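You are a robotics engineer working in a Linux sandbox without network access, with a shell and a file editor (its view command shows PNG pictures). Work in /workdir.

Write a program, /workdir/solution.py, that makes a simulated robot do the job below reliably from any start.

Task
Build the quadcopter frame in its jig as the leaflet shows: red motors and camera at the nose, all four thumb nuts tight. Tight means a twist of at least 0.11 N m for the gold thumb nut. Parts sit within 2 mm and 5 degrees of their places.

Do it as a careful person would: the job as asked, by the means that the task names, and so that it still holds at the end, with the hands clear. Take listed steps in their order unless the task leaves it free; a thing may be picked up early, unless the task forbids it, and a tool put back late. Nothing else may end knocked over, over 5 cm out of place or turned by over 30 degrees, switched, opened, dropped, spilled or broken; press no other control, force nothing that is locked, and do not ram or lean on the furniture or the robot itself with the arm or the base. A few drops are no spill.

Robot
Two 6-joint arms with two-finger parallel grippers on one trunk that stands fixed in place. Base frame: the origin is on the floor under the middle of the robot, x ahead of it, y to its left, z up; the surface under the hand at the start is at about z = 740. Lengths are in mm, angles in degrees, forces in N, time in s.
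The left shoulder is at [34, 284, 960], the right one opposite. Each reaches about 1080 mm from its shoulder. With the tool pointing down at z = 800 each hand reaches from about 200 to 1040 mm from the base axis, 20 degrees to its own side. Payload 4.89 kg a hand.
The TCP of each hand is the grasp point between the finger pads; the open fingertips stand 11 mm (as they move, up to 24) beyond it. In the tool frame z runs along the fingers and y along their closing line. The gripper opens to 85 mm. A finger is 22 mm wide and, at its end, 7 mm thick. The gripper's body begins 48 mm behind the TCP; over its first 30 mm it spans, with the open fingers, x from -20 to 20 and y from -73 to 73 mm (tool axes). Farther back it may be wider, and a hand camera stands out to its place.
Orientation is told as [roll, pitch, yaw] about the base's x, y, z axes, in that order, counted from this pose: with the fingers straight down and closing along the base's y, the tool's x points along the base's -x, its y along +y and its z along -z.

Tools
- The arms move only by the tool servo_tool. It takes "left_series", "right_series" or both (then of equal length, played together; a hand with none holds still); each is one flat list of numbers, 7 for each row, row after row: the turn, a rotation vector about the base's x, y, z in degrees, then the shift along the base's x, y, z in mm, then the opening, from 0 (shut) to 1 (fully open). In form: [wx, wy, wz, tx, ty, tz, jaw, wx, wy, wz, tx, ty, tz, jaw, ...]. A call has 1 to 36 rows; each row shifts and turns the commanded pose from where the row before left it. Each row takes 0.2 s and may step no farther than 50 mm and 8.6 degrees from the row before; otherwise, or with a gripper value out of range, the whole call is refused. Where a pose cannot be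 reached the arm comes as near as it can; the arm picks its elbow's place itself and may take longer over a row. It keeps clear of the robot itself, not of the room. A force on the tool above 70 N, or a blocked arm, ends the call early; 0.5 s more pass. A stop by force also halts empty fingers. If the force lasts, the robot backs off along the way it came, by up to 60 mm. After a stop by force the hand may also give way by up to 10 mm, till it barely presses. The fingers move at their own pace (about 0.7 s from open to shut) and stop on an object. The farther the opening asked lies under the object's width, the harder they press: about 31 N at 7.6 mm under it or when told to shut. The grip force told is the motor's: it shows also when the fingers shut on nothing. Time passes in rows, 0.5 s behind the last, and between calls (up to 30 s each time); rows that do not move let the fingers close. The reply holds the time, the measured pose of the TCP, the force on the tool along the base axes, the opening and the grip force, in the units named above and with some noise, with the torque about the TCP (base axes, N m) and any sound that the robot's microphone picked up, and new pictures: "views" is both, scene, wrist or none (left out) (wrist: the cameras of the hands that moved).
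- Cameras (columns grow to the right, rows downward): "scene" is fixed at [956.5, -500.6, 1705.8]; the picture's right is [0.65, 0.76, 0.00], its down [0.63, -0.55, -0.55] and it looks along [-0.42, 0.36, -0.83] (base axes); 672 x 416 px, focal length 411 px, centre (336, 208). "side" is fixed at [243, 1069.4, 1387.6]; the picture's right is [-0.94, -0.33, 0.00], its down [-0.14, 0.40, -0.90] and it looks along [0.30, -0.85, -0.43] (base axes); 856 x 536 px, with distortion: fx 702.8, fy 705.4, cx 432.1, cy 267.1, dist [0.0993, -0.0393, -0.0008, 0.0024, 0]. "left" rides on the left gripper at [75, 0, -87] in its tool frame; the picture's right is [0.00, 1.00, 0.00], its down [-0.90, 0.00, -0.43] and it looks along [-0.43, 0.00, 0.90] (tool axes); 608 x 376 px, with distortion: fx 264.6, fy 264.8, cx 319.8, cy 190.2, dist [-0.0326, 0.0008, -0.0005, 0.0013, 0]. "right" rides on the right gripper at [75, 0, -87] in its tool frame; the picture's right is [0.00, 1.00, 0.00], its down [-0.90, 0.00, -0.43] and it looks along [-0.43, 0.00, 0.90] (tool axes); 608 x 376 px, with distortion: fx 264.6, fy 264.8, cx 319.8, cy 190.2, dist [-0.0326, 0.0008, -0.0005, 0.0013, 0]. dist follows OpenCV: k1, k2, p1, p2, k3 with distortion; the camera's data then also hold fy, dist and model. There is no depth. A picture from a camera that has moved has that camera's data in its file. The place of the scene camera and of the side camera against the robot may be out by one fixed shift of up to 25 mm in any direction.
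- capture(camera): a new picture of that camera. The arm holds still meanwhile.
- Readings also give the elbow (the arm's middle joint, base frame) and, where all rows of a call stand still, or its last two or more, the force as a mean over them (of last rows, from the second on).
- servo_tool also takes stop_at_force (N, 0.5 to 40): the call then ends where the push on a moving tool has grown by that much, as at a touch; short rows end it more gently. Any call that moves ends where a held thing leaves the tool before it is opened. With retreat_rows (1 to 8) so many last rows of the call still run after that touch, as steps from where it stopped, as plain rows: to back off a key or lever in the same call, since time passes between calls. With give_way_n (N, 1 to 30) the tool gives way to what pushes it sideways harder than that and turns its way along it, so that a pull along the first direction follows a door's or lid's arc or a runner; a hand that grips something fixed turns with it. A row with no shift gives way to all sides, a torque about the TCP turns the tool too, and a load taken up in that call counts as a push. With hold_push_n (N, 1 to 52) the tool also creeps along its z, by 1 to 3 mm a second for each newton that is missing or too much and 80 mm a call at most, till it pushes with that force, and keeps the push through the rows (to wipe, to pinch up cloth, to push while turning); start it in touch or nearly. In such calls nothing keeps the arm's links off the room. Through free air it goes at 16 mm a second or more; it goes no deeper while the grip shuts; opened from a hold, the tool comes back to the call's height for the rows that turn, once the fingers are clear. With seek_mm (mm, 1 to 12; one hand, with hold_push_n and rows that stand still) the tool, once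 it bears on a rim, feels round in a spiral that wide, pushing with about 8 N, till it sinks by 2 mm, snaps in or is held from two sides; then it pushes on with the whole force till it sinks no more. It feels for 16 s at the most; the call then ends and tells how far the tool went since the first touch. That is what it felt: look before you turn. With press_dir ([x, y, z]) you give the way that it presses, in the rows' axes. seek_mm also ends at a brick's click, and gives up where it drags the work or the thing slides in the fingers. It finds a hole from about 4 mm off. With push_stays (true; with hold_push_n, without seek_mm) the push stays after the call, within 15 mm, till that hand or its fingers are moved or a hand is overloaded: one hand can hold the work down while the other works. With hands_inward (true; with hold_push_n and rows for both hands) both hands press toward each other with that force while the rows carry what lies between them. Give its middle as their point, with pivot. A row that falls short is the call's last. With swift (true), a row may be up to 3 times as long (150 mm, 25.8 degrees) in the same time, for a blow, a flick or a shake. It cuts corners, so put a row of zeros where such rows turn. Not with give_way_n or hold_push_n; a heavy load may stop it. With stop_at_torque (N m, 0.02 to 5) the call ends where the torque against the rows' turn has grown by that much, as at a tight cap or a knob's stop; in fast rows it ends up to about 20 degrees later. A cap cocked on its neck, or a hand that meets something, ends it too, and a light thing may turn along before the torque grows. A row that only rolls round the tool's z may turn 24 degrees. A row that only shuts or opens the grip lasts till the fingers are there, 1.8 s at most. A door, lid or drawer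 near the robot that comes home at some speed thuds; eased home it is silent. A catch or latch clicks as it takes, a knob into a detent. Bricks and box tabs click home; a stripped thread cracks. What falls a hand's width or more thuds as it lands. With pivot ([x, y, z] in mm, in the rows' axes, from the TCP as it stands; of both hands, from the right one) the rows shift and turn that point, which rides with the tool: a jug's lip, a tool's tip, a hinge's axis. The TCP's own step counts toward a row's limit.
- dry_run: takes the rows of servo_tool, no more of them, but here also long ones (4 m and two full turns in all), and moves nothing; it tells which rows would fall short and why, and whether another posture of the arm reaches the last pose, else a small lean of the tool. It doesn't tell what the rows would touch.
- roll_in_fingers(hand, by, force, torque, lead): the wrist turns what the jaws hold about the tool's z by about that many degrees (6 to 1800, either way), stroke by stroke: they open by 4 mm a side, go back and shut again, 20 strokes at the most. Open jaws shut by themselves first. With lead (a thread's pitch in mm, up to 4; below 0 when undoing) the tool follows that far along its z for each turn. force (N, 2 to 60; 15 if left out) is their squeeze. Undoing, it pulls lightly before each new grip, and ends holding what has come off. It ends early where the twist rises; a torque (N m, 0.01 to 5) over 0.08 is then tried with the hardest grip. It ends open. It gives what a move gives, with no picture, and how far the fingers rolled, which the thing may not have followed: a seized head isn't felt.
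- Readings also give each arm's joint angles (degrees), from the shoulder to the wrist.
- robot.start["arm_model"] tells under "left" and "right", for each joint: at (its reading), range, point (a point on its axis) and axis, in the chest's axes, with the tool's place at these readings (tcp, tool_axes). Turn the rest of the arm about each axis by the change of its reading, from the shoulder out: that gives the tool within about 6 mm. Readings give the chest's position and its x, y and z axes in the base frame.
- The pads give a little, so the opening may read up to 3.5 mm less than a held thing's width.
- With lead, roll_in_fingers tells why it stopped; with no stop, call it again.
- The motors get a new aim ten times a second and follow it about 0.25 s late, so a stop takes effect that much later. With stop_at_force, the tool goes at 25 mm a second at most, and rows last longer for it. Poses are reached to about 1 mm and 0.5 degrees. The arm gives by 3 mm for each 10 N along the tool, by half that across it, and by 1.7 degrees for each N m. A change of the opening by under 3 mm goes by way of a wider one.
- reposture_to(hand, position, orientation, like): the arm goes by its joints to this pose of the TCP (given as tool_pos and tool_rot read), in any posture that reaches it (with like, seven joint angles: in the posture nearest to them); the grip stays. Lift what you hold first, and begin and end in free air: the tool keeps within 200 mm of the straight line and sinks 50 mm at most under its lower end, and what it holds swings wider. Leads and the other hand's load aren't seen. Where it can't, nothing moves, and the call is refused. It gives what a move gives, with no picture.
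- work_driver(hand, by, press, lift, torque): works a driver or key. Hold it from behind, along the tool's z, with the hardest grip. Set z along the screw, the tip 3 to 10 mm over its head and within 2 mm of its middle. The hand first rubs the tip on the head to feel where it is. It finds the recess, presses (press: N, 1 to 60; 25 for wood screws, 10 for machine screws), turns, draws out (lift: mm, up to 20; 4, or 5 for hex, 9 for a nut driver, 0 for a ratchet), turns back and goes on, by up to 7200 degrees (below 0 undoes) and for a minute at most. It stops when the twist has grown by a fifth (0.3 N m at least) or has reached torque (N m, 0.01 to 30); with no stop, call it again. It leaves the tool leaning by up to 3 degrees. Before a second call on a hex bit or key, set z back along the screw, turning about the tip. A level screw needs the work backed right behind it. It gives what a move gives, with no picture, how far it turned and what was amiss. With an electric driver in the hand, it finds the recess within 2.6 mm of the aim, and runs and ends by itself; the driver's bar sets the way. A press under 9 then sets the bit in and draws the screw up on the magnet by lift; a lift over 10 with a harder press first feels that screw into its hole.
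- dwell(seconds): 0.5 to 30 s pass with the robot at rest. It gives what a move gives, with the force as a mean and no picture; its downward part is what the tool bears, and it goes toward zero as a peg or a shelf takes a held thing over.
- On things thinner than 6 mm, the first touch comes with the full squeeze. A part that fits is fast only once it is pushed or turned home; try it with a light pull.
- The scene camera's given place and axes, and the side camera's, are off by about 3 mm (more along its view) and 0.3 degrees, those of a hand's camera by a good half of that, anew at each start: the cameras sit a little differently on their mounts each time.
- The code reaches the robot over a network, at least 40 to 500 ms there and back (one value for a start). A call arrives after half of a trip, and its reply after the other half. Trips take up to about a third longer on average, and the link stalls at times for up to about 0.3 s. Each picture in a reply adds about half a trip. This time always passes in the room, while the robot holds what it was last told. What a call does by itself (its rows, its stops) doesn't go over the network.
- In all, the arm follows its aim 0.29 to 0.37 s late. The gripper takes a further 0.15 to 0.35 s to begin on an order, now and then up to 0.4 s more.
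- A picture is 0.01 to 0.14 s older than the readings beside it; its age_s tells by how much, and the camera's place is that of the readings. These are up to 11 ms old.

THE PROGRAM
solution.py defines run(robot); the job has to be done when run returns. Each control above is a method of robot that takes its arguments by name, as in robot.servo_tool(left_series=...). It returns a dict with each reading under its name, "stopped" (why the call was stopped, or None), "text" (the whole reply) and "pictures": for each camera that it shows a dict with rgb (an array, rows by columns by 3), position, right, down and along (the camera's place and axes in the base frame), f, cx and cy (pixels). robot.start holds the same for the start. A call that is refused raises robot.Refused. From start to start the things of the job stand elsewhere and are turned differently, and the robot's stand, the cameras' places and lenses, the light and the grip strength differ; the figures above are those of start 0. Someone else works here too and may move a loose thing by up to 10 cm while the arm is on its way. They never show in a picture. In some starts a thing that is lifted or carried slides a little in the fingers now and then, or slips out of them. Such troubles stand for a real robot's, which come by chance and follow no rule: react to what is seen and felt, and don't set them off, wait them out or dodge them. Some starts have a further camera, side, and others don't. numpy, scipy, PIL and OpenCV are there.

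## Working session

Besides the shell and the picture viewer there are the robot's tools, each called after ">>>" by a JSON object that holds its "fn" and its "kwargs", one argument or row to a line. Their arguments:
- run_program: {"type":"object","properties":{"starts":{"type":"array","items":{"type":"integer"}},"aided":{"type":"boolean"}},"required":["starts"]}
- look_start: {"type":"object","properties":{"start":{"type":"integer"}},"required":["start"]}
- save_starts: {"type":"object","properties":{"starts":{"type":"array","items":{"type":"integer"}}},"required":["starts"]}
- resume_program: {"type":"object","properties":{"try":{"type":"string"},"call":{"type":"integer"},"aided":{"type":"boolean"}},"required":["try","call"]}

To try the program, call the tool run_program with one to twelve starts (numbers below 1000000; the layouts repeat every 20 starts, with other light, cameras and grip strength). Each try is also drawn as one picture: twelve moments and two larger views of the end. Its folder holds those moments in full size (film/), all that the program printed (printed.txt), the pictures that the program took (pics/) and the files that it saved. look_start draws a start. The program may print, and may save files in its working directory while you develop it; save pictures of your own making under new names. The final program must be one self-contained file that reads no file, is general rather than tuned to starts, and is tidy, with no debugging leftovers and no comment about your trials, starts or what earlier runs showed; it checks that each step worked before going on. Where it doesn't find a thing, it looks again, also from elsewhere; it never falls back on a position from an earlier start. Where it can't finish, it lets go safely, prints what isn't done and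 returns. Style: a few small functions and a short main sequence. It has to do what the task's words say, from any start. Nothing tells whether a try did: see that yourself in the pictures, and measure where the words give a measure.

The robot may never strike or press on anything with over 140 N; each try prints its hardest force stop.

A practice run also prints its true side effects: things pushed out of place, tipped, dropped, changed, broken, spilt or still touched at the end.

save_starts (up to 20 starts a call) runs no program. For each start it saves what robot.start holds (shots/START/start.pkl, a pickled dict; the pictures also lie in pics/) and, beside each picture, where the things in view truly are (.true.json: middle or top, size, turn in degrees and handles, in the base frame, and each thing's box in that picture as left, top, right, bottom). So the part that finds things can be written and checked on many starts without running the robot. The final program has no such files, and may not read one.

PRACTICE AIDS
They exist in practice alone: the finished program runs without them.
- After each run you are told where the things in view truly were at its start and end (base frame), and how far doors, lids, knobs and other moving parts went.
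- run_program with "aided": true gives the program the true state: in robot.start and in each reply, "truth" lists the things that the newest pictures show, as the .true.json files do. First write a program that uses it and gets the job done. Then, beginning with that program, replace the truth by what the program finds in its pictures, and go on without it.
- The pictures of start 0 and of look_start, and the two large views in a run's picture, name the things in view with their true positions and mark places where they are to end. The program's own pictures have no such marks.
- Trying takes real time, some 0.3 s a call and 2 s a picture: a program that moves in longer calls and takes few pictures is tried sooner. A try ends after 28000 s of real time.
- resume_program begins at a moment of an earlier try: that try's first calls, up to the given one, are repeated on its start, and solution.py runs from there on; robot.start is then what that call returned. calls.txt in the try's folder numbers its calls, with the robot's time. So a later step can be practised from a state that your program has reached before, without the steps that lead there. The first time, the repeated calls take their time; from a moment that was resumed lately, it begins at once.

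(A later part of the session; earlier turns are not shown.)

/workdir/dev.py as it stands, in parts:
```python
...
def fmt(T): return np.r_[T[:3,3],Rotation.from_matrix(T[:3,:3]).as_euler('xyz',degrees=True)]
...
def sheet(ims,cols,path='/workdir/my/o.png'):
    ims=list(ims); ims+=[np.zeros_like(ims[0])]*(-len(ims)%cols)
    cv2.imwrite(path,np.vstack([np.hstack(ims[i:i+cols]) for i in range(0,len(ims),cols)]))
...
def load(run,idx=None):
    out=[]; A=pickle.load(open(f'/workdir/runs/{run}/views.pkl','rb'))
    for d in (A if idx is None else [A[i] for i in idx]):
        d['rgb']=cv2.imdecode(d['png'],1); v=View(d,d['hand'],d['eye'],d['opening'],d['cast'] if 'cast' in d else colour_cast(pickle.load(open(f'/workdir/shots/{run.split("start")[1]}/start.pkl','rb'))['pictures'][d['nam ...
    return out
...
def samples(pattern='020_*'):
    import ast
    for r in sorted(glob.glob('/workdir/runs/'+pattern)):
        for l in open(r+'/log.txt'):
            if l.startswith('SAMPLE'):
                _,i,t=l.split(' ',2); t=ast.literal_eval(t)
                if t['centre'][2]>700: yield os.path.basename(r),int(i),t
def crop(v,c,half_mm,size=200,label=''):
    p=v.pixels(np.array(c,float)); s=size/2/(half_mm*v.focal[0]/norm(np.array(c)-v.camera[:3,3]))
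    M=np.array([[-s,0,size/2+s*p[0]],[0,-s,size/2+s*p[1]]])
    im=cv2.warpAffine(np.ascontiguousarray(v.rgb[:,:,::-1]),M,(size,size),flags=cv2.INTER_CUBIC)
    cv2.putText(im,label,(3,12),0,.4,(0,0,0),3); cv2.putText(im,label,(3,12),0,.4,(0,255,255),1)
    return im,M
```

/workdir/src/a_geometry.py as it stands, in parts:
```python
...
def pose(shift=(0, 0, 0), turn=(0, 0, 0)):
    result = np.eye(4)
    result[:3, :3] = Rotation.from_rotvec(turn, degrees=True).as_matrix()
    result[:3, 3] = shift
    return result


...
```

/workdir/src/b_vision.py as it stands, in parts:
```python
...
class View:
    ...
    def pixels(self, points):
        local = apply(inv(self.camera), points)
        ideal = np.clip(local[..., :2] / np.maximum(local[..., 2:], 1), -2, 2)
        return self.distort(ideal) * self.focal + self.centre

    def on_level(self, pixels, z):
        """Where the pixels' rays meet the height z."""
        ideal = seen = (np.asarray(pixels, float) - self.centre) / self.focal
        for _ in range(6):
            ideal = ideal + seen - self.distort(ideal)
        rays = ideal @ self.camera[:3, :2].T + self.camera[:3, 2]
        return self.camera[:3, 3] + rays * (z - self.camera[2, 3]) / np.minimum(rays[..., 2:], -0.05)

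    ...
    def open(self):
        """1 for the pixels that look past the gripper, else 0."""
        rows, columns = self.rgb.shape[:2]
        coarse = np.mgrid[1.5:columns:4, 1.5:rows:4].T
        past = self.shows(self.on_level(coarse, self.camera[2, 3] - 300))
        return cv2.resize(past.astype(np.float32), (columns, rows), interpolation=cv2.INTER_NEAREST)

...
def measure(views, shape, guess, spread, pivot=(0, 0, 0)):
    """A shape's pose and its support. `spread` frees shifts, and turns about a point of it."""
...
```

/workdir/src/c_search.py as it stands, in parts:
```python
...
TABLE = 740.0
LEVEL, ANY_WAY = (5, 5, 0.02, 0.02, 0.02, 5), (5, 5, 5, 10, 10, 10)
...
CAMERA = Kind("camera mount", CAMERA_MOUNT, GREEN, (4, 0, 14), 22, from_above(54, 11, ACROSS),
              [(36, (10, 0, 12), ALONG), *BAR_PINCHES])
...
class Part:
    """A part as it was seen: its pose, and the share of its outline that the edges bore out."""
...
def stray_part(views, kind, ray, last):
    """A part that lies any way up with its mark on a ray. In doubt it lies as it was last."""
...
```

```bash
cd /workdir; cat src/e_bench.py src/z_debug.py x_test.py 2>/dev/null; cat src/x_test.py 2>/dev/null
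```

```text
# ---------------------------------------------------------------- the bench

STUD_TOP = 66.0
JAW_ROOM = 11.0
APPROACH = 55.0
CARRY_HEIGHT = TABLE + 108
SURVEY_HEIGHT = TABLE + 320
SURVEY_SPOTS = [(-130, 300), (10, 340), (140, 300)]
FURTHER_SPOTS = [(70, 150), (-60, 60), (-170, 150), (-80, 470), (190, 430)]
CALIBRATION_POSES = [flat(z=110, yaw=yaw) @ pose((25 + 1.3 * lean, aside, 0), (0, lean, 0))
                     for yaw, lean, aside in ((-125, 0, -70), (-75, -20, -70), (-25, 0, 70),
                                              (25, 0, -70), (75, -20, 70), (125, 0, 70))]


def hidden_by(view, points, spot):
    """Whether the spot is pictured within the outline of these points."""
    outline = cv2.convexHull(view.pixels(points).astype(np.float32))
    return cv2.pointPolygonTest(outline, tuple(view.pixels(spot)), False) > 0


class Bench:
    """What is known of the jig, the leaflet and the parts, and the hands' ways among them."""

    def __init__(self, robot):
        self.hands = {1: Hand(robot, "left"), -1: Hand(robot, "right")}
        self.jig = self.leaflet = None
        self.fixtures, self.loose, self.fitted = [], [], []

    def before_leaflet(self, where):
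        """The pose drawn toward the robot till the hand can turn and pass the leaflet."""
        if self.leaflet is None or where[2, 3] > SURVEY_HEIGHT - 10:
            return where
        excess = max((inv(self.leaflet) @ where)[0, 3] + 75, 0)
        return pose(-excess * self.leaflet[:3, 0]) @ where

    def travel(self, hand, goal):
        """Moves a hand up, across and down to the goal. A load that leans is carried higher."""
        leans = hand.load and max(tilt_of(hand.aim), tilt_of(goal)) > 10
        z = max(hand.aim[2, 3], goal[2, 3], CARRY_HEIGHT + (90 if leans else 0))
        start, end = at_height(hand.aim, z), at_height(goal, z)
        hand.go(start, self.before_leaflet(start), self.before_leaflet(end), end, goal,
                step=20 if hand.load else 40)

    def park(self, hand):
        goal = flat(400, 470 * hand.side, SURVEY_HEIGHT)
        if apart(hand.aim, goal) > 10:
            self.travel(hand, goal)

    def hand_on(self, side):
        """The hand of that side, with the other one out of its way."""
        self.park(self.hands[-side])
        return self.hands[side]

    def side_of(self, where):
        return 1 if where[1, 3] > self.jig[1, 3] else -1

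    def look_from(self, hand, where):
        hand.jaw = FULL_OPENING
        self.travel(hand, where)
        return hand.look()

    def find_jig(self, hand):
        area = (250, -550), (1100, 550)
        for x, y in ((520, 0), (680, 100), (420, -100), (600, -200)):
            view = self.look_from(hand, flat(x, y, SURVEY_HEIGHT))
            for _ in range(3):
                board = largest_patch(view, WOOD, TABLE + 10, *area)
                if cv2.contourArea(board) < 8000:
                    break
                x, y = cv2.minAreaRect(board)[0]
                view = self.look_from(hand, flat(x - 20, y, SURVEY_HEIGHT))
                jig = jig_in(view, largest_patch(view, WOOD, TABLE + 10, *area))
                if jig is not None:
                    return jig
        raise Trouble("the jig was not found")

    def find_leaflet(self, hand):
        for x, y in ((60, 0), (100, 100), (100, -100), (0, 0)):
            spot = (*(self.jig[:2, 3] + (x, y)), SURVEY_HEIGHT)
            leaflet = leaflet_in(self.look_from(hand, pose(spot, (0, -20, 0))), self.jig)
            if leaflet is not None:
                return leaflet
        raise Trouble("the leaflet, which the hands must avoid, was not found")

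    def feel_height(self, hand):
        """The table's height, from a light touch on the jig's board."""
        hand.jaw = 20
        board = self.jig @ flat(0, 95 * hand.side, 10)
        self.travel(hand, flat(z=46) @ board)
        height = hand.feel(board, 14)
        if not hand.stopped:
            raise Trouble("the jig's board was not felt")
        return height - 10

    def calibrate(self, hand):
        """Finds the camera's true pose on the hand, and the jig's exact pose."""
        self.travel(hand, self.jig @ CALIBRATION_POSES[0])
        hand.set_jaw(FULL_OPENING)
        views = []
        for where in CALIBRATION_POSES:
            hand.go(self.jig @ where)
            views.append(hand.look())

        def place(values):
            hand.eye = hand.told_eye @ pose(values[:3], values[3:6])
            for view in views:
                view.eye = hand.eye
            return self.jig @ flat(values[6], values[7], 0, values[8])

        spread = (5, 5, 5, 0.5, 0.5, 0.5, 9, 9, 5)
        hand.jig = place(fit_edges(views, JIG, place, spread, (12, 9, 6, 3, 2, 2)))
        log("CAL", fmt(hand.jig), fmt(inv(hand.told_eye) @ hand.eye), [round(view.support(JIG, hand.jig), 2) for view in views])
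        if np.mean([view.support(JIG, hand.jig) for view in views]) < 0.7:
            raise Trouble(f"the {hand.name} camera could not be calibrated on the jig")
        self.jig = hand.jig

    def survey(self):
        for hand in self.hands.values():
            hand.go(at_height(hand.aim, max(hand.aim[2, 3], SURVEY_HEIGHT)))
        hand = self.hand_on(-1)
        self.jig = self.find_jig(hand)
        self.leaflet = self.find_leaflet(hand)
        self.jig = at_height(self.jig, self.feel_height(hand))
        for side in (-1, 1):
            self.calibrate(self.hand_on(side))
            for x, y in SURVEY_SPOTS:
                view = self.look_down(self.jig[:2, 3] + (x, y * side))
                for kind in KINDS:
                    for part in self.sightings(view, kind):
                        self.note(part)
        studs = [(x, y, z) for x, y in STUDS for z in range(24, int(STUD_TOP) + 1, 6)]
        self.fixtures = [apply(self.jig, [*JIG.skin, *studs]), apply(self.leaflet, LEAFLET.skin)]

    def look_down(self, spot):
        """A view from high above a spot."""
        where = flat(*spot, SURVEY_HEIGHT)
        hand = self.hand_on(self.side_of(where))
        hand.go(at_height(hand.aim, SURVEY_HEIGHT), step=40)
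        return self.look_from(hand, where)

    def look_around(self, spot):
        """Close views of a spot from four sides."""
        hand, views = self.hand_on(self.side_of(pose(spot))), []
        for yaw in (-135, -45, 45, 135):
            where = hand.neutral(np.r_[spot[:2], CARRY_HEIGHT], UP) @ flat(yaw=yaw) @ flat(-25)
            where = hand.within_reach(where)
            if clearance(where, FULL_OPENING, self.obstacles()) < 15:
                where = self.before_leaflet(where)
            views.append(self.look_from(hand, where))
        return views

    def ground_at(self, point):
        """The height of the mat or of the jig's board."""
        on_board = np.abs(apply(inv(self.jig), point)[:2]).max() < 137
        return self.jig[2, 3] + 10 * on_board

    def levels(self, kind, point):
        """The heights at which a part can lie there. The deck may lie on its rest."""
        return self.ground_at(point) + np.array([14, 0] if kind is TOP_DECK else [0])

    def patches_in(self, view, kind):
        """The patches on the bench that could be the mark of a part of this kind."""
        for spot in patches(view, kind.colour, kind.mark_radius, TABLE + kind.mark[2]):
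            x, y = spot[:2] - self.jig[:2, 3]
            on_leaflet = hidden_by(view, apply(self.leaflet, LEAFLET.corners), spot)
            if -260 < x < 430 and abs(y) < 620 and not on_leaflet:
                yield spot

    def sightings(self, view, kind):
        """The parts of a kind that a view shows lying upright."""
        for spot in self.patches_in(view, kind):
            marks = [view.on_level(view.pixels(spot), level + kind.mark[2])
                     for level in self.levels(kind, spot)]
            part = max((best_fit([view], kind, likely_poses(view, kind, mark)) for mark in marks),
                       key=lambda fit: fit.support)
            if part.support > 0.65 and view.shows(part.points()).mean() > 0.85:
                yield part

    def note(self, part):
        """Lists a part, unless a better sighting is listed in the same place."""
        def rank(one):
            return one.kind is not THUMB_NUT, one.support

        def covers(one, other):
            return norm((one.points() - other.mark())[:, :2], axis=1).min() < 9

        rivals = [other for other in self.loose if covers(other, part) or covers(part, other)]
        if all(rank(part) > rank(other) for other in rivals):
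            self.loose = [other for other in self.loose if other not in rivals] + [part]

    def take(self, kind, seat):
        """Takes a part of this kind off the list, best from the side of its seat."""
        side = self.side_of(self.jig @ seat)
        parts = [part for part in self.loose if part.kind is kind]
        if parts:
            part = max(parts, key=lambda one: one.support + 0.2 * (self.side_of(one.where) == side))
            self.loose.remove(part)
        else:
            part = self.search(kind, self.jig @ flat(y=300 * side))
        if kind is TOP_DECK:
            self.fixtures.append(part.points() - 10 * UP)
        return part

    def is_listed(self, view, kind, spot):
        """Whether a patch belongs to a listed part. The arms' plugs are yellow like the nuts."""
        parts = self.loose + self.fitted
        marks = [part.mark() for part in parts if part.kind.colour is kind.colour]
        if kind is THUMB_NUT:
            marks += [apply(part.where, ARM_PLUG) for part in parts if part.kind.shape is ARM]
        return any(norm(view.on_level(view.pixels(spot), mark[2]) - mark) < kind.mark_radius
                   for mark in marks)

    def search(self, kind, last):
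        """Finds a part that isn't listed, however it lies, beginning where it was last."""
        def distance(spot):
            return norm(spot[:2] - apply(last, kind.mark)[:2])

        lookouts = [self.jig[:2, 3] + (x, y * side)
                    for side in self.hands for x, y in SURVEY_SPOTS + FURTHER_SPOTS]
        for lookout in [last[:2, 3] - (40, 0)] + sorted(lookouts, key=distance):
            view = self.look_down(lookout)
            for spot in sorted(self.patches_in(view, kind), key=distance):
                if not self.is_listed(view, kind, spot):
                    ray = view.on_level(view.pixels(spot), TABLE + np.arange(0, 90, 2)[:, None])
                    part = stray_part(self.look_around(spot), kind, ray, last)
                    log("STRAY", kind.name, spot, fmt(part.where), round(part.support, 2))
                    if part.support > 0.68:
                        return self.settled(part)
        raise Trouble(f"no loose {kind.name} was found")

    def settled(self, part):
        """The part laid exactly level where it was measured as nearly so."""
        middle = part.points().mean(0)
        for level in self.levels(part.kind, part.mark()):
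            where = flat(*part.where[:2, 3], level, yaw_of(part.where))
            if tilt_of(part.where) < 4 and norm(Part(part.kind, where).points().mean(0) - middle) < 2:
                part.where = where
        return part

    def obstacles(self):
        """Points on the jig, the leaflet, the deck's rest and the listed parts."""
        return np.vstack(self.fixtures + [part.points() for part in self.loose + self.fitted])

    def room(self, hand, where, width):
        """How far a hand that grips there keeps from other things; -1 if it can't go there."""
        points, joints = self.obstacles(), hand.wrist_joints(where)
        possible = (hand.reaches(where) and hand.reaches(where @ flat(z=APPROACH))
                    and lowest_point(where, width) > self.ground_at(where[:3, 3]) - 0.6
                    and min(*joints[:, 1] * hand.side, where[1, 3] * hand.side) > -260
                    and norm(points[:, None] - joints, axis=2).min() > 90)
        return clearance(where, width + JAW_ROOM, points) if possible else -1


import pickle as _pk, time as _tm, traceback as _tb
np.set_printoptions(precision=2,suppress=True,linewidth=200)
_LOG=[]; _VIEWS=[]; _N=[0]
def fmt(T): return np.r_[T[:3,3],Rotation.from_matrix(T[:3,:3]).as_euler('xyz',degrees=True)]
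def log(*a): _LOG.append(' '.join(str(x) for x in a))
class _Spy:
    def __init__(s,r): s._r=r; s.start=r.start; s.Refused=r.Refused; s.truth=r.start.get('truth')
    def __getattr__(s,k):
        f=getattr(s._r,k)
        def g(**kw):
            r=f(**kw); _N[0]+=1
            if r.get('truth'): s.truth=r['truth']
            if k!='capture':
                h='left' if ('left_series' in kw or kw.get('hand')=='left') else 'right'
                ser=kw.get(h+'_series'); o={a:b for a,b in kw.items() if 'series' not in a}
                known=('stopped','text','t','pictures','truth','chest position','chest axes')
                ex={a:b for a,b in r.items() if a not in known and not a.startswith(('left_','right_','left joints','right joints'))}
                d=np.array(ser).reshape(-1,7) if ser else None
                log(f"  #{_N[0]} {r['t']} {h[0]} {k[:5]}",'' if d is None else f"n{len(d)} d{d[:,3:6].sum(0)} j{d[-1,6]*85:.0f}",o or '','->',r[h+'_tool_pos'],r[h+'_tool_rot'],'F',r[h+'_ft_force'],'M',r[h+'_wrist_torque'],'w',r[h+'_width'],r[h+'_grasp_force'],(r['stopped'] or '')[:90],{a:b for a,b in ex.items() if not a.startswith('stopped')} or '')
            return r
        return g
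_look=Hand.look
def _spy_look(s,*a,**k):
    v=_look(s,*a,**k); v.index=len(_VIEWS)
    _VIEWS.append(dict(call=_N[0],name=s.name,cast=s.cast,hand=v.hand,eye=v.eye,opening=v.opening,f=v.focal[0],fy=v.focal[1],cx=v.centre[0],cy=v.centre[1],dist=v.dist,png=cv2.imencode('.png',v.rgb)[1],truth=s.robot.truth))
    log(f'  #{_N[0]} view {v.index}'); return v
Hand.look=_spy_look
_run=run
def run(robot):
    t=_tm.process_time()
    try: _run(_Spy(robot))
    except Exception: log(_tb.format_exc()); print(_tb.format_exc()[-900:])
    finally:
        log('cpu',_tm.process_time()-t)
        open('log.txt','w').write('\n'.join(_LOG)+'\n'); _pk.dump(_VIEWS,open('views.pkl','wb'))


_install, _withdraw, _DONE = install, withdraw, set()
DROP_P = 0.25
def install(bench, hand, seat):
    kind, key = hand.load.kind, tuple(seat[:3, 3])
    rng = np.random.default_rng([int(bench.jig[0, 3] * 1000), len(bench.fitted)])
    if key in _DONE or rng.random() > DROP_P * (1.4 if kind is THUMB_NUT else 1):
        _DONE.add(key); return _install(bench, hand, seat)
    _DONE.add(key); width = kind.grips[0].width
    goal = at_height(seat_for(hand, kind, seat, hand.load.where), CARRY_HEIGHT)
    hand.go(at_height(hand.aim, CARRY_HEIGHT), step=20)
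    hand.go(bench.before_leaflet(hand.aim), step=20)
    way = hand.path(hand.aim, goal, 20)
    if rng.random() < 0.5 and kind is not TOP_DECK:
        hand.play(way[:int(rng.uniform(0.05, 0.5) * len(way))])
        here, axis = hand.aim, rng.uniform(0, 6.3)
        hand.go(bench.before_leaflet(flat(z=30) @ here), hand.within_wrist(flat(-10, 0, 45) @ bench.before_leaflet(here) @ pose(turn=np.array((rng.choice([-1, 1]), 0, 0) if kind.shape is ARM else (np.cos(axis), np.sin(axis), 0)) * 35)))
        hand.set_jaw(width + 15); log("DROP tilted", kind.name, hand.pose[:3, 3] - bench.jig[:3, 3])
    else:
        way = (way + [way[-1]] * 3)[:int(rng.uniform(0.1, 0.85) * len(way)) + 4]
        hand.play(way[:-20]); way = way[-20:]; rows, aim = [], hand.aim
        for i, g in enumerate(way):
            rows += [*turn_of(g @ inv(aim)), *(g - aim)[:3, 3], (width + 8) / 85 if i >= len(way) - 4 else 0]; aim = g
        hand.read(hand.robot.servo_tool(**{hand.name + "_series": [float(x) for x in rows]})); hand.aim = hand.pose; hand.jaw = width + 8
        log("DROP level", kind.name, hand.pose[:3, 3] - bench.jig[:3, 3])
    hand.load = None
    raise Trouble("x")

def withdraw(bench, hand):
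    if len(bench.fitted) == 12:
        for kind, seat in NUTS:
            if bench.side_of(bench.jig @ seat) != hand.side: continue
            reach_for(bench, hand, Part(kind, hand.neutral((hand.jig @ seat)[:3, 3], UP) @ flat(yaw=90)), kind.grips[0])
            def torque(n): return np.mean([hand.robot._r.dwell(seconds=0.5)[hand.name + "_wrist_torque"][2] for _ in range(n)])
            zero = torque(5); hand.set_jaw(0); out = []
            for turn in (6, 4):
                hand.play([hand.aim @ flat(yaw=-i - 1) for i in range(turn)]); out.append(torque(8) - zero)
            let_go(hand); hand.look()
            log("TWIST", np.round(np.array(out) * 1000), round(zero * 1000))
    _withdraw(bench, hand)
```

```bash
cd /workdir; cat src/f_work.py
```

```text
# ---------------------------------------------------------------- picking up and setting down

FLAT_SIDED = (RED_ARM, BLUE_ARM, FLIGHT_STACK, TOP_DECK)
FREE_SPOTS = list(product((-60, 0, 60, 120), (220, 280, 340, 400)))


def seat_for(hand, kind, seat, held):
    """The hand's pose that puts a held part in its seat, with the wrist turned least."""
    poses = [hand.jig @ seat @ flat(yaw=turn) @ inv(held) for turn in kind.turns]
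    return min(poses, key=lambda where: abs(hand.wrist(where)))


def resting(load, width):
    """The hand's pose over the ground when it sets a load down as nearly upright as it can."""
    angle = np.degrees(np.arctan2(-load.where[0, 2], load.where[2, 2]))
    lean = leaning(np.clip(angle, -35, 60))
    return at_height(lean, -min(apply(lean, load.points())[:, 2].min(), lowest_point(lean, width)))


def fitting_grip(bench, part, seat):
    """The hand and grip that best take a part straight to its seat; None if there are none."""
    def merit(hand, grip):
        here, there = part.where @ grip.where, seat_for(hand, part.kind, seat, inv(grip.where))
        wrists = abs(hand.wrist(here)), abs(hand.wrist(there))
        room = bench.room(hand, hand.within_wrist(here), grip.width)
        if (room < 0.3 or wrists[1] > hand.wrist_limit - 3
                or not hand.reaches(at_height(there, CARRY_HEIGHT))):
            return -np.inf
        return (min(room, 8) + 0.3 * min(room, 25) - 0.02 * wrists[0] - 0.01 * wrists[1]
                - 4 * (wrists[0] > hand.wrist_limit) - 3 * grip.where[2, 3]
                + 30 * (hand.side == bench.side_of(here)))

    best = max(product(bench.hands.values(), part.kind.grips), key=lambda pair: merit(*pair))
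    return best if tilt_of(part.where) < 0.1 and merit(*best) > -np.inf else None


def righting_grip(bench, part):
    """The hand and grip that best set a part upright on a free spot."""
    def cost(grip):
        there = resting(Part(part.kind, inv(grip.where)), grip.width)
        left = Part(part.kind, there @ inv(grip.where))
        lever = norm(apply(inv(grip.where), part.kind.mark)[:2])
        return (np.interp(tilt_of(left.where), (0, 20, 45, 110, 135), (0, 5, 40, 55, 95))
                + 1.6 * left.points()[:, 2].min() + 0.1 * lever + 16 / grip.overlap
                + (tilt_of(part.where @ grip.where) / 20) ** 2 + (tilt_of(there) / 30) ** 2)

    side = bench.side_of(part.where @ pose(part.kind.mark))
    grips = [grip for pinch in part.kind.pinches for grip in from_all_round(*pinch)
             if tilt_of(part.where @ grip.where) < 62]
    for grip, hand in product(sorted(grips, key=cost), (bench.hands[side], bench.hands[-side])):
        if (clearance(grip.where, grip.width + 3, part.kind.shape.skin) > 0
                and bench.room(hand, hand.within_wrist(part.where @ grip.where), grip.width) > 0.3):
            return hand, grip
    raise Trouble(f"the {part.kind.name} lies where no hand can grip it")


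def look_again(hand, part, within):
    """The part measured anew from close by."""
    shifts = (0, -8, 8, -16, 16, -24, 24) if part.kind.shape is ARM else (0, -4, 4)
    seen = best_fit([hand.look()], part.kind, [part.where @ flat(x) for x in shifts])
    log("SEEN", fmt(inv(part.where) @ seen.where), round(seen.support, 2))
    if seen.support < 0.55 or apart(seen.where, part.where) > within:
        raise Trouble(f"the {part.kind.name} is not where it was seen")
    return seen


def reach_for(bench, hand, part, grip):
    """Brings the open fingers round a part, looking at it on the way. Returns it as seen."""
    def short_of_it(distance):
        return hand.within_wrist(part.where @ grip.where) @ flat(z=distance)

    bench.hand_on(hand.side).jaw = grip.width + JAW_ROOM
    bench.travel(hand, short_of_it(APPROACH))
    part = look_again(hand, part, 10)
    hand.go(short_of_it(36), step=6)
    hand.ease(short_of_it(26))
    if not hand.creep(short_of_it(5), 3, 5):
        raise Trouble(f"the fingers met something beside the {part.kind.name}")
    if grip in part.kind.grips:
        part = look_again(hand, part, 4)
    hand.creep(short_of_it(0), 1, 4)
    return part


def pick(bench, hand, part, grip):
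    log("GRIP", part.kind.name, hand.name, fmt(part.where), fmt(grip.where), grip.width, "lean", round(tilt_of(part.where @ grip.where)), "room", round(bench.room(hand, part.where @ grip.where, grip.width), 1))
    part = reach_for(bench, hand, part, grip)
    hand.set_jaw(0)
    held = inv(hand.pose) @ part.where
    if grip in part.kind.grips:
        if part.kind in FLAT_SIDED:
            held = flat(yaw=-yaw_of(held @ grip.where)) @ held
        held[1, 3] = 0
    hand.load = Part(part.kind, held)
    hand.go(flat(z=15) @ hand.aim, step=5)
    if abs(hand.opening - grip.width) > 4:
        raise Trouble(f"the {part.kind.name} was not gripped as meant")


def let_go(hand):
    hand.set_jaw(max(hand.jaw, min(hand.opening + 10, FULL_OPENING)))
    hand.load = None
    hand.go(hand.aim @ flat(z=12), step=4)
    hand.go(hand.aim @ flat(z=45))


def lower_onto_mat(bench, hand):
    """Lowers the held part onto a free spot of the mat."""
    rest, points = resting(hand.load, hand.opening), hand.load.points()[::7]
    taken = KDTree(bench.obstacles()[:, :2])

    def merit(where):
        space = taken.query(apply(where, points)[:, :2])[0].min()
        return (min(space, 45) + 5 * min(bench.room(hand, where, hand.opening), 20)
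                - 0.03 * norm(where[:2, 3]) - 0.1 * max(abs(hand.wrist(where)) - 120, 0))

    goal = max((hand.within_wrist(flat(*bench.jig[:3, 3] + (x, y * hand.side, 0), yaw) @ rest)
                for x, y in FREE_SPOTS for yaw in range(0, 360, 45)), key=merit)
    log("SET DOWN", fmt(goal), "part tilt", round(tilt_of(goal @ hand.load.where)))
    bench.travel(hand, flat(z=50) @ goal)
    if hand.creep(flat(z=8) @ goal, 4, 3):
        hand.creep(flat(z=-3) @ goal, 1, 3)


def free_hand(bench, hand):
    """Sets down what the hand still holds, and draws it back."""
    try:
        if hand.load:
            lower_onto_mat(bench, hand)
    except Trouble as trouble:
        if hand.load:
            raise
        print(f"A part fell: {trouble}.")
    let_go(hand)


# ---------------------------------------------------------------- building

NUT_HEIGHT = 12.0
SNUG = 0.07
TIGHT = (0.15, 0.135, 0.125, 0.12, 0.115)
PROBES = [(0, 0)] + [(radius * np.cos(angle), radius * np.sin(angle))
                     for radius in (1.3, 2.5) for angle in np.radians((0, 180, 60, 240, 120, 300))]


def check_load(hand):
    """Measures how the part lies in the fingers."""
    kind, view = hand.load.kind, hand.look()
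    spread = (3, 3, 0.02, 0.02, 0.02, 0.05 if kind in FLAT_SIDED else 2)
    seen = best_fit([view], kind, [view.hand @ hand.load.where], spread)
    log("HELD", fmt(inv(view.hand) @ seen.where @ inv(hand.load.where)), round(seen.support, 2))
    if seen.support < 0.4:
        raise Trouble(f"the {kind.name} has slid in the fingers")
    hand.load = Part(kind, inv(view.hand) @ seen.where)


def push_for(kind):
    """The most force for a held part. An arm is held far from its hole and would tip."""
    return 3.5 if kind.shape is ARM else 8


def enter(hand, above):
    """Feels the held part onto the studs' tips; `above` is the hand's pose as it reaches them."""
    depth = 1.1 if hand.load.kind is THUMB_NUT else 3
    for probe in PROBES[:1] + PROBES:
        aim = flat(*probe) @ above
        hand.ease(flat(z=2) @ aim)
        hand.creep(flat(z=-4.5) @ aim, 0.6, push_for(hand.load.kind))
        log("ENTER", np.array(probe), (hand.pose - above)[:3, 3], hand.force)
        if hand.pose[2, 3] < above[2, 3] - depth:
            return
        hand.go(at_height(hand.aim, above[2, 3] + 3), step=2)
    raise Trouble(f"the {hand.load.kind.name} did not go onto the studs")


def slide_home(hand, goal):
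    """Slides the held part down the studs, and feels around where it catches on a pin."""
    for probe in PROBES[:7]:
        aim = flat(*0.75 * np.array(probe)) @ goal
        if any(probe):
            hand.ease(at_height(aim, hand.aim[2, 3] - 1))
        if hand.aim[2, 3] > goal[2, 3] + 9:
            hand.creep(flat(z=8) @ aim, 2, push_for(hand.load.kind))
        if hand.aim[2, 3] < goal[2, 3] + 9:
            hand.creep(flat(z=-2) @ aim, 0.8, push_for(hand.load.kind))
        log("HOME", np.array(probe), (hand.pose - goal)[:3, 3], hand.force)
        if hand.pose[2, 3] < goal[2, 3] + 1.3:
            return
        hand.go(flat(z=3) @ hand.aim, step=1.5)
    hand.go(at_height(goal, hand.aim[2, 3]), flat(z=50) @ goal, step=3)
    raise Trouble(f"the {hand.load.kind.name} did not slide down to its seat")


def run_down(hand):
    """Turns a nut lightly, by five and a half turns or till it is snug."""
    for _ in range(3):
        hand.roll(660, SNUG)
        if hand.stopped:
            break


def screw_on(hand, goal):
    """Runs the held nut down, not yet snug, and feels its height; if wrong, takes it off again."""
    top = (goal @ hand.load.where)[2, 3] + NUT_HEIGHT
    load, hand.load = hand.load, None
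    run_down(hand)
    hand.go(flat(z=20) @ hand.aim, step=4)
    hand.set_jaw(4)
    gap = hand.feel(at_height(hand.aim, top), 4) - top
    log("NUT TOP", gap)
    hand.go(flat(z=5) @ hand.aim, step=4)
    if gap > 1.5:
        hand.set_jaw(THUMB_NUT.grips[0].width + JAW_ROOM)
        hand.creep(at_height(hand.aim, goal[2, 3] + gap), 1, 4)
        for _ in range(4):
            hand.roll(-720, TIGHT[0])
            if hand.opening < THUMB_NUT.grips[0].width + 2:
                hand.load, hand.jaw = load, 0
                break
    if abs(gap) > 1.5:
        raise Trouble("a thumb nut did not go down to the deck")


def in_seat(views, kind, where):
    """The part as the views show it in its seat; None if it isn't there."""
    part = best_fit(views, kind, [where])
    log("PLACED", kind.name, len(views), fmt(inv(where) @ part.where), round(part.support, 2))
    turned = abs(yaw_of(inv(where) @ part.where))
    return part if part.support > 0.5 and apart(part.where, where) < 2 and turned < 5 else None


def check_seat(bench, hand, kind, where):
    """Looks at a fitted part from where the hand is and, in doubt, from all round."""
    if not (in_seat([hand.look()], kind, where)
            or in_seat(bench.look_around(apply(where, kind.mark)), kind, where)):
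        raise Trouble(f"the {kind.name} is not in its seat")


def install(bench, hand, seat):
    """Puts the held part over its studs and down in its seat, and checks that it stays there."""
    kind, rise = hand.load.kind, flat(z=STUD_TOP - seat[2, 3])
    check_load(hand)
    bench.travel(hand, flat(z=12) @ rise @ seat_for(hand, kind, seat, hand.load.where))
    check_load(hand)
    goal = seat_for(hand, kind, seat, hand.load.where)
    enter(hand, rise @ goal)
    if kind is THUMB_NUT:
        screw_on(hand, goal)
    else:
        slide_home(hand, flat(*(hand.aim - goal)[:2, 3]) @ goal)
        let_go(hand)
        check_seat(bench, hand, kind, hand.jig @ seat)
    bench.fitted.append(Part(kind, hand.jig @ seat))


def fit(bench, kind, seat):
    """Fits a part. One that lies badly, slides or falls is set on the mat and taken anew."""
    part = bench.take(kind, seat)
    for _ in range(10):
        hand, grip = fitting_grip(bench, part, seat) or righting_grip(bench, part)
        try:
            pick(bench, hand, part, grip)
            if grip in kind.grips:
                return install(bench, hand, seat)
        except Trouble as trouble:
            print(f"Trying again: {trouble}.")
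            log("TROUBLE", trouble)
        free_hand(bench, hand)
        part = bench.search(kind, hand.pose @ flat(z=-57) @ inv(grip.where))
    raise Trouble(f"the {kind.name} could not be fitted")


def tighten(bench, kind, seat):
    """Turns a nut till it bears the twist; where the fingers slip first, a lesser one will do."""
    hand = bench.hands[bench.side_of(bench.jig @ seat)]
    where = hand.neutral((hand.jig @ seat)[:3, 3], UP) @ flat(yaw=90)
    reach_for(bench, hand, Part(kind, where), kind.grips[0])
    run_down(hand)
    tight = any(hand.roll(120, torque) for torque in TIGHT)
    let_go(hand)
    if not tight:
        raise Trouble("a thumb nut did not get tight")


def straighten(bench, kind, seat):
    """Checks a fitted part; if it has turned within its play, the fingers press it straight."""
    hand = bench.hand_on(bench.side_of(bench.jig @ seat))
    where, grip = hand.jig @ seat, kind.grips[0]
    goal = seat_for(hand, kind, seat, inv(grip.where))
    for _ in range(2):
        hand.jaw = grip.width + JAW_ROOM
        bench.travel(hand, flat(z=APPROACH) @ goal)
        part = in_seat([hand.look()], kind, where)
        if part and abs(apply(inv(where) @ part.where, (113, 0, 0))[1]) < 1.3:
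            return
        hand.ease(flat(z=40) @ goal)
        if hand.creep(goal, 3, 4):
            hand.set_jaw(grip.width - 6)
        let_go(hand)
    check_seat(bench, hand, kind, where)


ARMS = [(RED_ARM, flat(-38, 20, 23, 130)), (BLUE_ARM, flat(38, 20, 23, 50)),
        (RED_ARM, flat(-38, -20, 23, -130)), (BLUE_ARM, flat(38, -20, 23, -50))]
BODY = [(FLIGHT_STACK, flat(0, 0, 29)), (CAMERA, flat(-38, 0, 31, 180)), (TAIL, flat(38, 0, 31)),
        (TOP_DECK, flat(0, 0, 57.5))]
NUTS = [(THUMB_NUT, flat(x, y, 60)) for y in (-20, 20) for x in (38, -38)]
SQUARING_UP = [(straighten, *place) for place in BODY[-1:] + ARMS[::-1]]
STEPS = ([(fit, *place) for place in ARMS + BODY + NUTS] + SQUARING_UP
         + [(tighten, *place) for place in NUTS[::-1]] + SQUARING_UP)


def withdraw(bench, hand):
    """Frees a hand and takes it clear of the work."""
    try:
        if hand.load:
            free_hand(bench, hand)
        bench.park(hand)
    except (Trouble, hand.robot.Refused) as trouble:
        hand.set_jaw(FULL_OPENING)
        print(f"The {hand.name} hand is not parked: {trouble}.")


def run(robot):
    bench, steps = Bench(robot), list(STEPS)
    try:
        bench.survey()
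        log("LOOSE", len(bench.loose), [f"{part.kind.name[:4]} {part.support:.2f}" for part in bench.loose])
        while steps:
            work, kind, seat = steps[0]
            work(bench, kind, seat)
            steps.pop(0)
        print("The frame is built and its four thumb nuts are tight.")
    except (Trouble, robot.Refused) as trouble:
        print(f"Stopped: {trouble}.")
        log("STOPPED", trouble)
        print("Not done:", ", ".join(f"{work.__name__} {kind.name}" for work, kind, _ in steps))
    for hand in sorted(bench.hands.values(), key=lambda one: one.aim[2, 3]):
        withdraw(bench, hand)
```

```bash
cd /workdir; cat dev.py ed.py sm.py lg.sh lc.sh t7.py t13.py t15.py; nproc
```

```text
import glob,pickle,os
os.environ['OMP_NUM_THREADS']='1'; os.environ['OPENBLAS_NUM_THREADS']='1'
for f in sorted(glob.glob('/workdir/src/[a-y]_*.py')): exec(compile(open(f).read(),f,'exec'))
np.set_printoptions(precision=2,suppress=True,linewidth=170)
def fmt(T): return np.r_[T[:3,3],Rotation.from_matrix(T[:3,:3]).as_euler('xyz',degrees=True)]
def draw(v,shape,T,size=470,pad=14,label=''):
    pts,px,n=v.outline(shape,T); off=v.edges_near(px,n,2)
    if not len(px): return np.zeros((size,size,3),np.uint8)
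    lo,hi=px.min(0)-pad,px.max(0)+pad; s=size/max(hi-lo); c=(lo+hi)/2
    M=np.array([[-s,0,size/2+s*c[0]],[0,-s,size/2+s*c[1]]])
    im=cv2.warpAffine(np.ascontiguousarray(v.rgb[:,:,::-1]),M,(size,size),flags=cv2.INTER_CUBIC)
    for p,o in zip(px@M[:,:2].T+M[:,2],off): cv2.circle(im,(int(p[0]*16),int(p[1]*16)),16,(0,255,0) if abs(o)<1 else (255,0,255),-1,cv2.LINE_AA,4)
    cv2.putText(im,label,(3,14),0,.5,(0,0,0),3); cv2.putText(im,label,(3,14),0,.5,(0,255,255),1)
    return im
def sheet(ims,cols,path='/workdir/my/o.png'):
    ims=list(ims); ims+=[np.zeros_like(ims[0])]*(-len(ims)%cols)
    cv2.imwrite(path,np.vstack([np.hstack(ims[i:i+cols]) for i in range(0,len(ims),cols)]))
import json
def myframe(t):
    c=t['centre']; n=t['name']; T=flat(c[0],c[1],t['foot_top_z'][0],t['yaw'])
    if 'arm' in n: return T@flat(-62.5),ARM
    if 'stack' in n: return T@flat(yaw=90),STACK
    if 'deck' in n: return T@flat(yaw=90),DECK
    if 'camera' in n: return T@flat(0,10.5,0,-90),CAMERA_MOUNT
    if 'tail' in n: return T@flat(0,-12,0,90),TAIL_MOUNT
    if 'nut' in n: return T,NUT
    if 'bottom' in n: return T@flat(0,0,-20,90),JIG
    return T,None
def load(run,idx=None):
    out=[]; A=pickle.load(open(f'/workdir/runs/{run}/views.pkl','rb'))
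    for d in (A if idx is None else [A[i] for i in idx]):
        d['rgb']=cv2.imdecode(d['png'],1); v=View(d,d['hand'],d['eye'],d['opening'],d['cast'] if 'cast' in d else colour_cast(pickle.load(open(f'/workdir/shots/{run.split("start")[1]}/start.pkl','rb'))['pictures'][d['name']]['rgb'])); v.name,v.truth,v.call=d['name'],d['truth'],d['call']; out.append(v)
    return out
def raw(v,label=''):
    im=np.ascontiguousarray(v.rgb[::-1,::-1,::-1]); cv2.putText(im,label,(3,14),0,.5,(0,0,0),3); cv2.putText(im,label,(3,14),0,.5,(0,255,255),1); return im
def survey_set():
    from tools_layout import truth
    for r in sorted(glob.glob('/workdir/runs/00[78]_start*'),key=lambda r:int(r.split('start')[1])):
        s=int(r.split('start')[1]); V=load(os.path.basename(r)); tr=truth(s)
        if not any('leaf' in t['name'] for t in tr): tr+=[t for v in V for t in v.truth if 'leaf' in t['name']][:1]
        yield s,V,tr
def start_views(s):
    d=pickle.load(open(f'/workdir/shots/{s}/start.pkl','rb')); out=[]
    for n in ('left','right'):
        p=d['pictures'][n]; H=pose(d[n+'_tool_pos'],d[n+'_tool_rot']); v=View(p,H,inv(H)@camera_pose(p),85,colour_cast(p['rgb'])); v.name=n; out.append(v)
    return out
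def samples(pattern='020_*'):
    import ast
    for r in sorted(glob.glob('/workdir/runs/'+pattern)):
        for l in open(r+'/log.txt'):
            if l.startswith('SAMPLE'):
                _,i,t=l.split(' ',2); t=ast.literal_eval(t)
                if t['centre'][2]>700: yield os.path.basename(r),int(i),t
def crop(v,c,half_mm,size=200,label=''):
    p=v.pixels(np.array(c,float)); s=size/2/(half_mm*v.focal[0]/norm(np.array(c)-v.camera[:3,3]))
    M=np.array([[-s,0,size/2+s*p[0]],[0,-s,size/2+s*p[1]]])
    im=cv2.warpAffine(np.ascontiguousarray(v.rgb[:,:,::-1]),M,(size,size),flags=cv2.INTER_CUBIC)
    cv2.putText(im,label,(3,12),0,.4,(0,0,0),3); cv2.putText(im,label,(3,12),0,.4,(0,255,255),1)
    return im,M
def sub(path,*pairs):
    p='/workdir/src/'+path; s=open(p).read()
    for a,b in zip(pairs[::2],pairs[1::2]):
        assert s.count(a)==1,(path,a,s.count(a))
        s=s.replace(a,b)
    open(p,'w').write(s)
def between(path,a,b,new):
    p='/workdir/src/'+path; s=open(p).read(); i=s.index(a); j=s.index(b,i+1) if b else len(s)
    open(p,'w').write(s[:i]+new+s[j:])
import glob,sys,re
for r in sorted(glob.glob(f'/workdir/runs/{sys.argv[1]}_*'),key=lambda r:int(r.split('start')[1])):
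    if len(sys.argv)>2 and r.split('start')[1] not in sys.argv[2:]: continue
    out=[];v=0
    for l in open(r+'/log.txt'):
        l=l.strip(); n=[float(x) for x in re.findall(r'-?\d+\.?\d*(?:e[-+]\d+)?',l)]
        if ' view ' in l and l[0]=='#': v=int(n[1])
        elif l.startswith('DROP'): out.append(f"\n   v{v} {l.split('[')[0]}({n[0]:.0f},{n[1]:.0f})")
        elif l.startswith('TROUBLE') and len(l)>10: out.append(f"\n   v{v} T:"+('slipped out' if 'left the tool' in l else l[8:90]))
        elif l.startswith('STOPPED') or 'Error' in l: out.append(f"\n   v{v} "+l[:150])
        elif l.startswith('STRAY'): out.append(f"[v{v} s{n[-1]} z{n[5]-740:.0f} r{n[6]:.0f},{n[7]:.0f}]")
        elif l.startswith('GRIP') and (n[-2]>0 or abs(n[3])+abs(n[4])>1): out.append(f"{l.split()[2][:5]} w{n[-3]:.0f} lean{n[-2]:.0f} room{n[-1]}")
        elif l.startswith('SET DOWN'): out.append(f"down{n[-1]:.0f}")
        elif l.startswith('TWIST'): out.append('TW'+str([int(x) for x in n]))
    print('==',r[14:],' '.join(open(r+'/calls.txt').readlines()[-1].split()[:2]),' '.join(out))
#!/bin/bash
# lg.sh run : the capitalised log lines
grep -v '^  #' /workdir/runs/$1/log.txt | sed 's/np.float64//g; s/  */ /g' | cut -c1-${2:-200}
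#!/bin/bash
# lc.sh run from to : the calls
awk -v a=$2 -v b=$3 '/^  #/{n=substr($1,2)+0} n>=a&&n<=b' /workdir/runs/$1/log.txt | sed "s/np.float64//g; s/  */ /g; s/'stop_at_force': //; s/, / /g; s/ servo//" | cut -c1-${4:-190}
from dev import *
import time,sys
CARBON={ARM:9.6,STACK:2.1,DECK:2.3}
def kind_of(n): return [k for k in KINDS if k.name.split()[-2] in n and k.name.split()[0] in n][0]
def likeness_maps(view,kind):
    brightness=view.opponent[...,0]
    dark=np.clip(2.4-3*brightness/np.median(brightness[view.open>0]),0,1)*(kind.shape in CARBON)
    col=kind.colour.mask(view)
    m=np.dstack([np.maximum(dark,0.8*col),np.maximum(col,0.4*dark)])
    m[view.open==0]=0.5
    return cv2.GaussianBlur(m,(0,0),1)+cv2.GaussianBlur(m,(0,0),4)*0.3
def tumbled_poses(views,kind,spot,N=500,rounds=70):
    rng=np.random.default_rng(0)
    pts=kind.shape.corners[::len(kind.shape.corners)//70+1]
    cls=(pts[:,2]>CARBON.get(kind.shape,-1)).astype(int)
    w=np.eye(2)[cls]; w/=np.maximum(w.sum(0),1)
    pts=pts-kind.mark; size=norm(pts,axis=1).max()
    maps=[likeness_maps(v,kind) for v in views]
    def score(R,p):
        P=np.einsum('nij,mj->nmi',R.as_matrix(),pts)+p[:,None]
        s=sum((sample(m,v.pixels(P))*w).sum((1,2)) for m,v in zip(maps,views))
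        return s/len(views)-0.05*np.maximum(TABLE-1-P[...,2].min(1),0)
    R=Rotation.random(12*N,rng); p=spot+rng.normal(0,4,(12*N,3)); s=score(R,p)
    o=np.argsort(-s)[:N]; R,p,s=R[o],p[o],s[o]
    lever=np.array([norm(np.delete(pts,i,1),axis=1).max() for i in range(3)])
    for sig in np.geomspace(0.3,0.03,rounds)*kind.mark_radius:
        R2=R*Rotation.from_rotvec(rng.normal(0,sig,(N,3))/lever); p2=p+rng.normal(0,sig/2,(N,3))*(1,1,2)
        s2=score(R2,p2); b=s2>s
        if b.any(): R[b],p[b],s[b]=R2[b],p2[b],s2[b]
    out=[]
    for i in np.argsort(-s):
        T=pose(p[i],R[i].as_rotvec(degrees=True))@pose(np.negative(kind.mark))
        if all(norm(turn_of(inv(U@flat(yaw=t))@T))>25 for U,_ in out for t in kind.turns): out.append((T,s[i]))
        if len(out)==8: break
    return out
def refine(views,kind,T):
    M=pose(kind.mark)
    def place(v): return T@M@pose(v[:3],v[3:])@inv(M)
    W=place(fit_edges(views,kind.shape,place,(5,5,5,10,10,10),(5,4,3,2,2)))
    return W,np.mean([v.support(kind.shape,W) for v in views])
def dots(v,kind,T,c,h,size,label):
    im,M=crop(v,c,h,size,label); pts,px,n=v.outline(kind.shape,T); off=v.edges_near(px,n,2)
    for p,o in zip(px@M[:,:2].T+M[:,2],off): cv2.circle(im,(int(p[0]*16),int(p[1]*16)),10,(255,255,0) if abs(o)<1 else (255,0,255),-1,cv2.LINE_AA,4)
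    return im
def locate(views,kind,near):
    x,y,z=np.mgrid[-70:71:3,-70:71:3,0:80:3]; G=np.stack([x+near[0],y+near[1],z+TABLE],-1).astype(float)
    V=sum(sample(kind.colour.mask(v),v.pixels(G.reshape(len(G),-1,3))) for v in views).reshape(x.shape)
    from scipy.ndimage import gaussian_filter as gf
    V=gf(V**2,kind.mark_radius/6)*np.exp(-(x*x+y*y)/2/120**2)
    return G[np.unravel_index(V.argmax(),V.shape)]
if __name__=='__main__':
  ims=[]
  for r,i,t in sorted(samples(),key=lambda s:s[2]['name'].split()[-1]):
    if len(sys.argv)>1 and not any(a in t['name'] for a in sys.argv[1:]): continue
    V=load(r,range(i+1,i+5)); k=kind_of(t['name']); h={'arm':80,'plate':60,'mount':38,'deck':60,'nut':13}[t['name'].split()[-1]]
    t0=time.time(); C=tumbled_poses(V,k,locate(V,k,t['centre'])); t1=time.time()
    F=sorted([(*refine(V,k,T),s,j) for j,(T,s) in enumerate(C)],key=lambda f:-f[1])
    mid=(k.shape.corners.min(0)+k.shape.corners.max(0))/2
    print(r[9:],i,k.name[:6],t['tilt'],t['yaw'],'|',' '.join(f"[{j}] {s:.2f} {su:.2f} t{tilt_of(T):.0f} y{yaw_of(T):.0f};" for T,su,s,j in F[:3]),np.round(apply(F[0][0],mid)-t['centre']),f"{t1-t0:.0f}+{time.time()-t1:.0f}s")
    ims.append(dots(V[1],k,F[0][0],t['centre'],h,200,f"{r[9:]}.{i} t{t['tilt']} {tilt_of(F[0][0]):.0f}"))
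  sheet(ims,8)
from dev import *
import time,sys
def kind_of(n): return [k for k in KINDS if k.name.split()[-2] in n and k.name.split()[0] in n][0]
def log(*a): pass
import dev; dev.log=log
for r,i,t in sorted(samples(),key=lambda s:s[2]['name'].split()[-1]):
    if len(sys.argv)>1 and not any(a in t['name'] for a in sys.argv[1:]): continue
    S,*V=load(r,range(i,i+5)); k=kind_of(t['name']); c=np.array(t['centre'])
    P=patches(S,k.colour,k.mark_radius,TABLE+k.mark[2])
    if not len(P): print('NOPATCH',r,i,t['name']); continue
    d=norm(P[:,:2]-c[:2],axis=1); j=abs(d-(50 if k.shape is ARM else 0)).argmin(); spot=P[j]
    ray=S.on_level(S.pixels(spot),TABLE+np.arange(0,90,2)[:,None])
    t0=time.time(); p=stray_part(V,k,ray,np.eye(4)); t1=time.time()
    class R: start=pickle.load(open(f'shots/{r.split("start")[1]}/start.pkl','rb'))
    b=Bench(R); tr={x['name']:x for d_ in pickle.load(open(f'runs/{r}/views.pkl','rb'))[:i+1] for x in d_['truth']}
    b.jig=myframe(tr['bottom plate'])[0]; b.jig=flat(*b.jig[:2,3],740); b.fixtures=[apply(b.jig,JIG.skin)]
    for h in b.hands.values(): h.jig=b.jig
    p=b.settled(p); seat=[s for w,kk,s in STEPS if kk is k][0]
    try:
        h,g=fitting_grip(b,p,seat) or righting_grip(b,p)
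        there=resting(Part(k,inv(g.where)),g.width); left=Part(k,there@inv(g.where))
        gs='FIT' if g in k.grips else f"w{g.width} ov{g.overlap} lean {tilt_of(p.where@g.where):.0f}->{tilt_of(there):.0f} left {tilt_of(left.where):.0f} fall {left.points()[:,2].min():.1f}"
    except Trouble as e: gs=str(e)
    print('BAD' if abs(tilt_of(p.where)-t['tilt'])>6 else '   ',r[9:],i,k.name[:6],t['tilt'],f"n{len(P)} d{d[j]:.0f} t{tilt_of(p.where):.0f} s{p.support:.2f} low{p.points()[:,2].min()-740:.0f}",gs,f"{t1-t0:.0f}+{time.time()-t1:.0f}s")
import pickle,sys,glob,re,numpy as np
for r in sys.argv[1:]:
    A=pickle.load(open(f'/workdir/runs/{r}/views.pkl','rb')); print('==',r); last=None; S={}
    J=[t for d in A for t in d['truth'] if 'bottom' in t['name']][0]['centre']
    for i,d in enumerate(A):
        for t in d['truth']:
            c=np.subtract(t['centre'],J)
            if 'arm' in t['name'] and abs(c[2])<1: S[('a',int(np.sign(c[0])),int(np.sign(c[1])))]=f"{c[0]:.0f},{c[1]:.0f},{t['yaw']:.0f}"
            if 'stack' in t['name'] and abs(c[2]+3)<1 or 'deck' in t['name'] and abs(c[2]-16.5)<1: S[('s',)]=f"{c[0]:.0f},{c[1]:.0f},{t['yaw']%180-90:.0f}"
        s=' | '.join(S[k] for k in sorted(S))
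        if s!=last and len(S)==5: print(i,d['call'],sum('nut' in t['name'] and abs(t['centre'][2]-806)<1.1 for t in d['truth']),s); last=s
2
```

```bash
cd /workdir; cat > t16.py <<'E'
from dev import *
from t7 import dots
import dev
def log(*a): pass
dev.log=log
cases=[('022_start2',119,'up'),('022_start9',141,'flip'),('022_start18',62,'flip'),('022_start2',88,'lens')]
for r,i,t in samples():
    if 'camera' in t['name']: cases.append((r,i+1,f"t{t['tilt']}"))
ims=[]; out=[]
for r,i,lab in cases:
    S,*V=load(r,range(i-1,i+4)); k=CAMERA
    t=[t for t in V[0].truth if 'camera' in t['name']][0]; c=np.array(t['centre'])
    ray=S.on_level(S.pixels(c),TABLE+np.arange(0,90,2)[:,None])
    p=stray_part(V,k,ray,np.eye(4))
    F=pose((0,0,26),(180,0,0))
    q=Part(k,*measure(V,k.shape,p.where@F,ANY_WAY,k.mark))
    print(r,i,lab,t.get('tilt'),t['yaw'],fmt(p.where),round(p.support,2),fmt(q.where),round(q.support,2))
    out.append((r,i,t,p.where,q.where))
    for v in V: ims.append(crop(v,c,36,200,f"{r[4:]} {i} t{t.get('tilt')}")[0])
pickle.dump(out,open('my/cam.pkl','wb'))
sheet(ims,8)
E
python3 t16.py
```

```text
022_start2 119 up 0 -140.0 [581.97 244.96 739.66  -0.39   0.24 130.27] 0.94 [581.75 245.   765.31 179.83   0.65 130.26] 0.82
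022_start9 141 flip 180 -102.0 [966.35 187.42 739.94   0.23  -0.7  -12.07] 0.85 [ 966.09  187.38  765.51 -179.72   -0.35  -12.09] 0.81
022_start18 62 flip 180 -44.0 [508.37 149.07 740.19  -0.21  -0.54  46.  ] 0.83 [508.14 149.   765.89 179.73  -0.14  45.97] 0.81
022_start2 88 lens 90 -84.0 [ 812.16  288.45  747.6  -173.06  -85.5   178.45] 0.63 [786.69 286.05 747.2  178.72 -89.25   6.65] 0.7
020_start0 56 t0 0 -144.0 [598.08  19.53 749.42  -0.29  -0.05 126.22] 0.91 [597.98  19.5  775.18 179.81   0.15 126.17] 0.78
020_start1 53 t0 0 167.0 [734.02  -1.55 749.93  -0.     0.36  77.43] 0.95 [734.06  -1.32 775.59 179.95   0.55  77.44] 0.81
020_start2 56 t90 90 -92.0 [717.98 135.65 772.72 -89.73  37.33  88.55] 0.73 [692.15 136.48 772.72  90.1   37.3   87.88] 0.63
020_start6 59 t38 38 -46.0 [ 498.24 -117.93  763.39    4.24   37.69 -133.73] 0.9 [ 485.94 -128.11  783.59 -175.8    38.22 -133.62] 0.73
```

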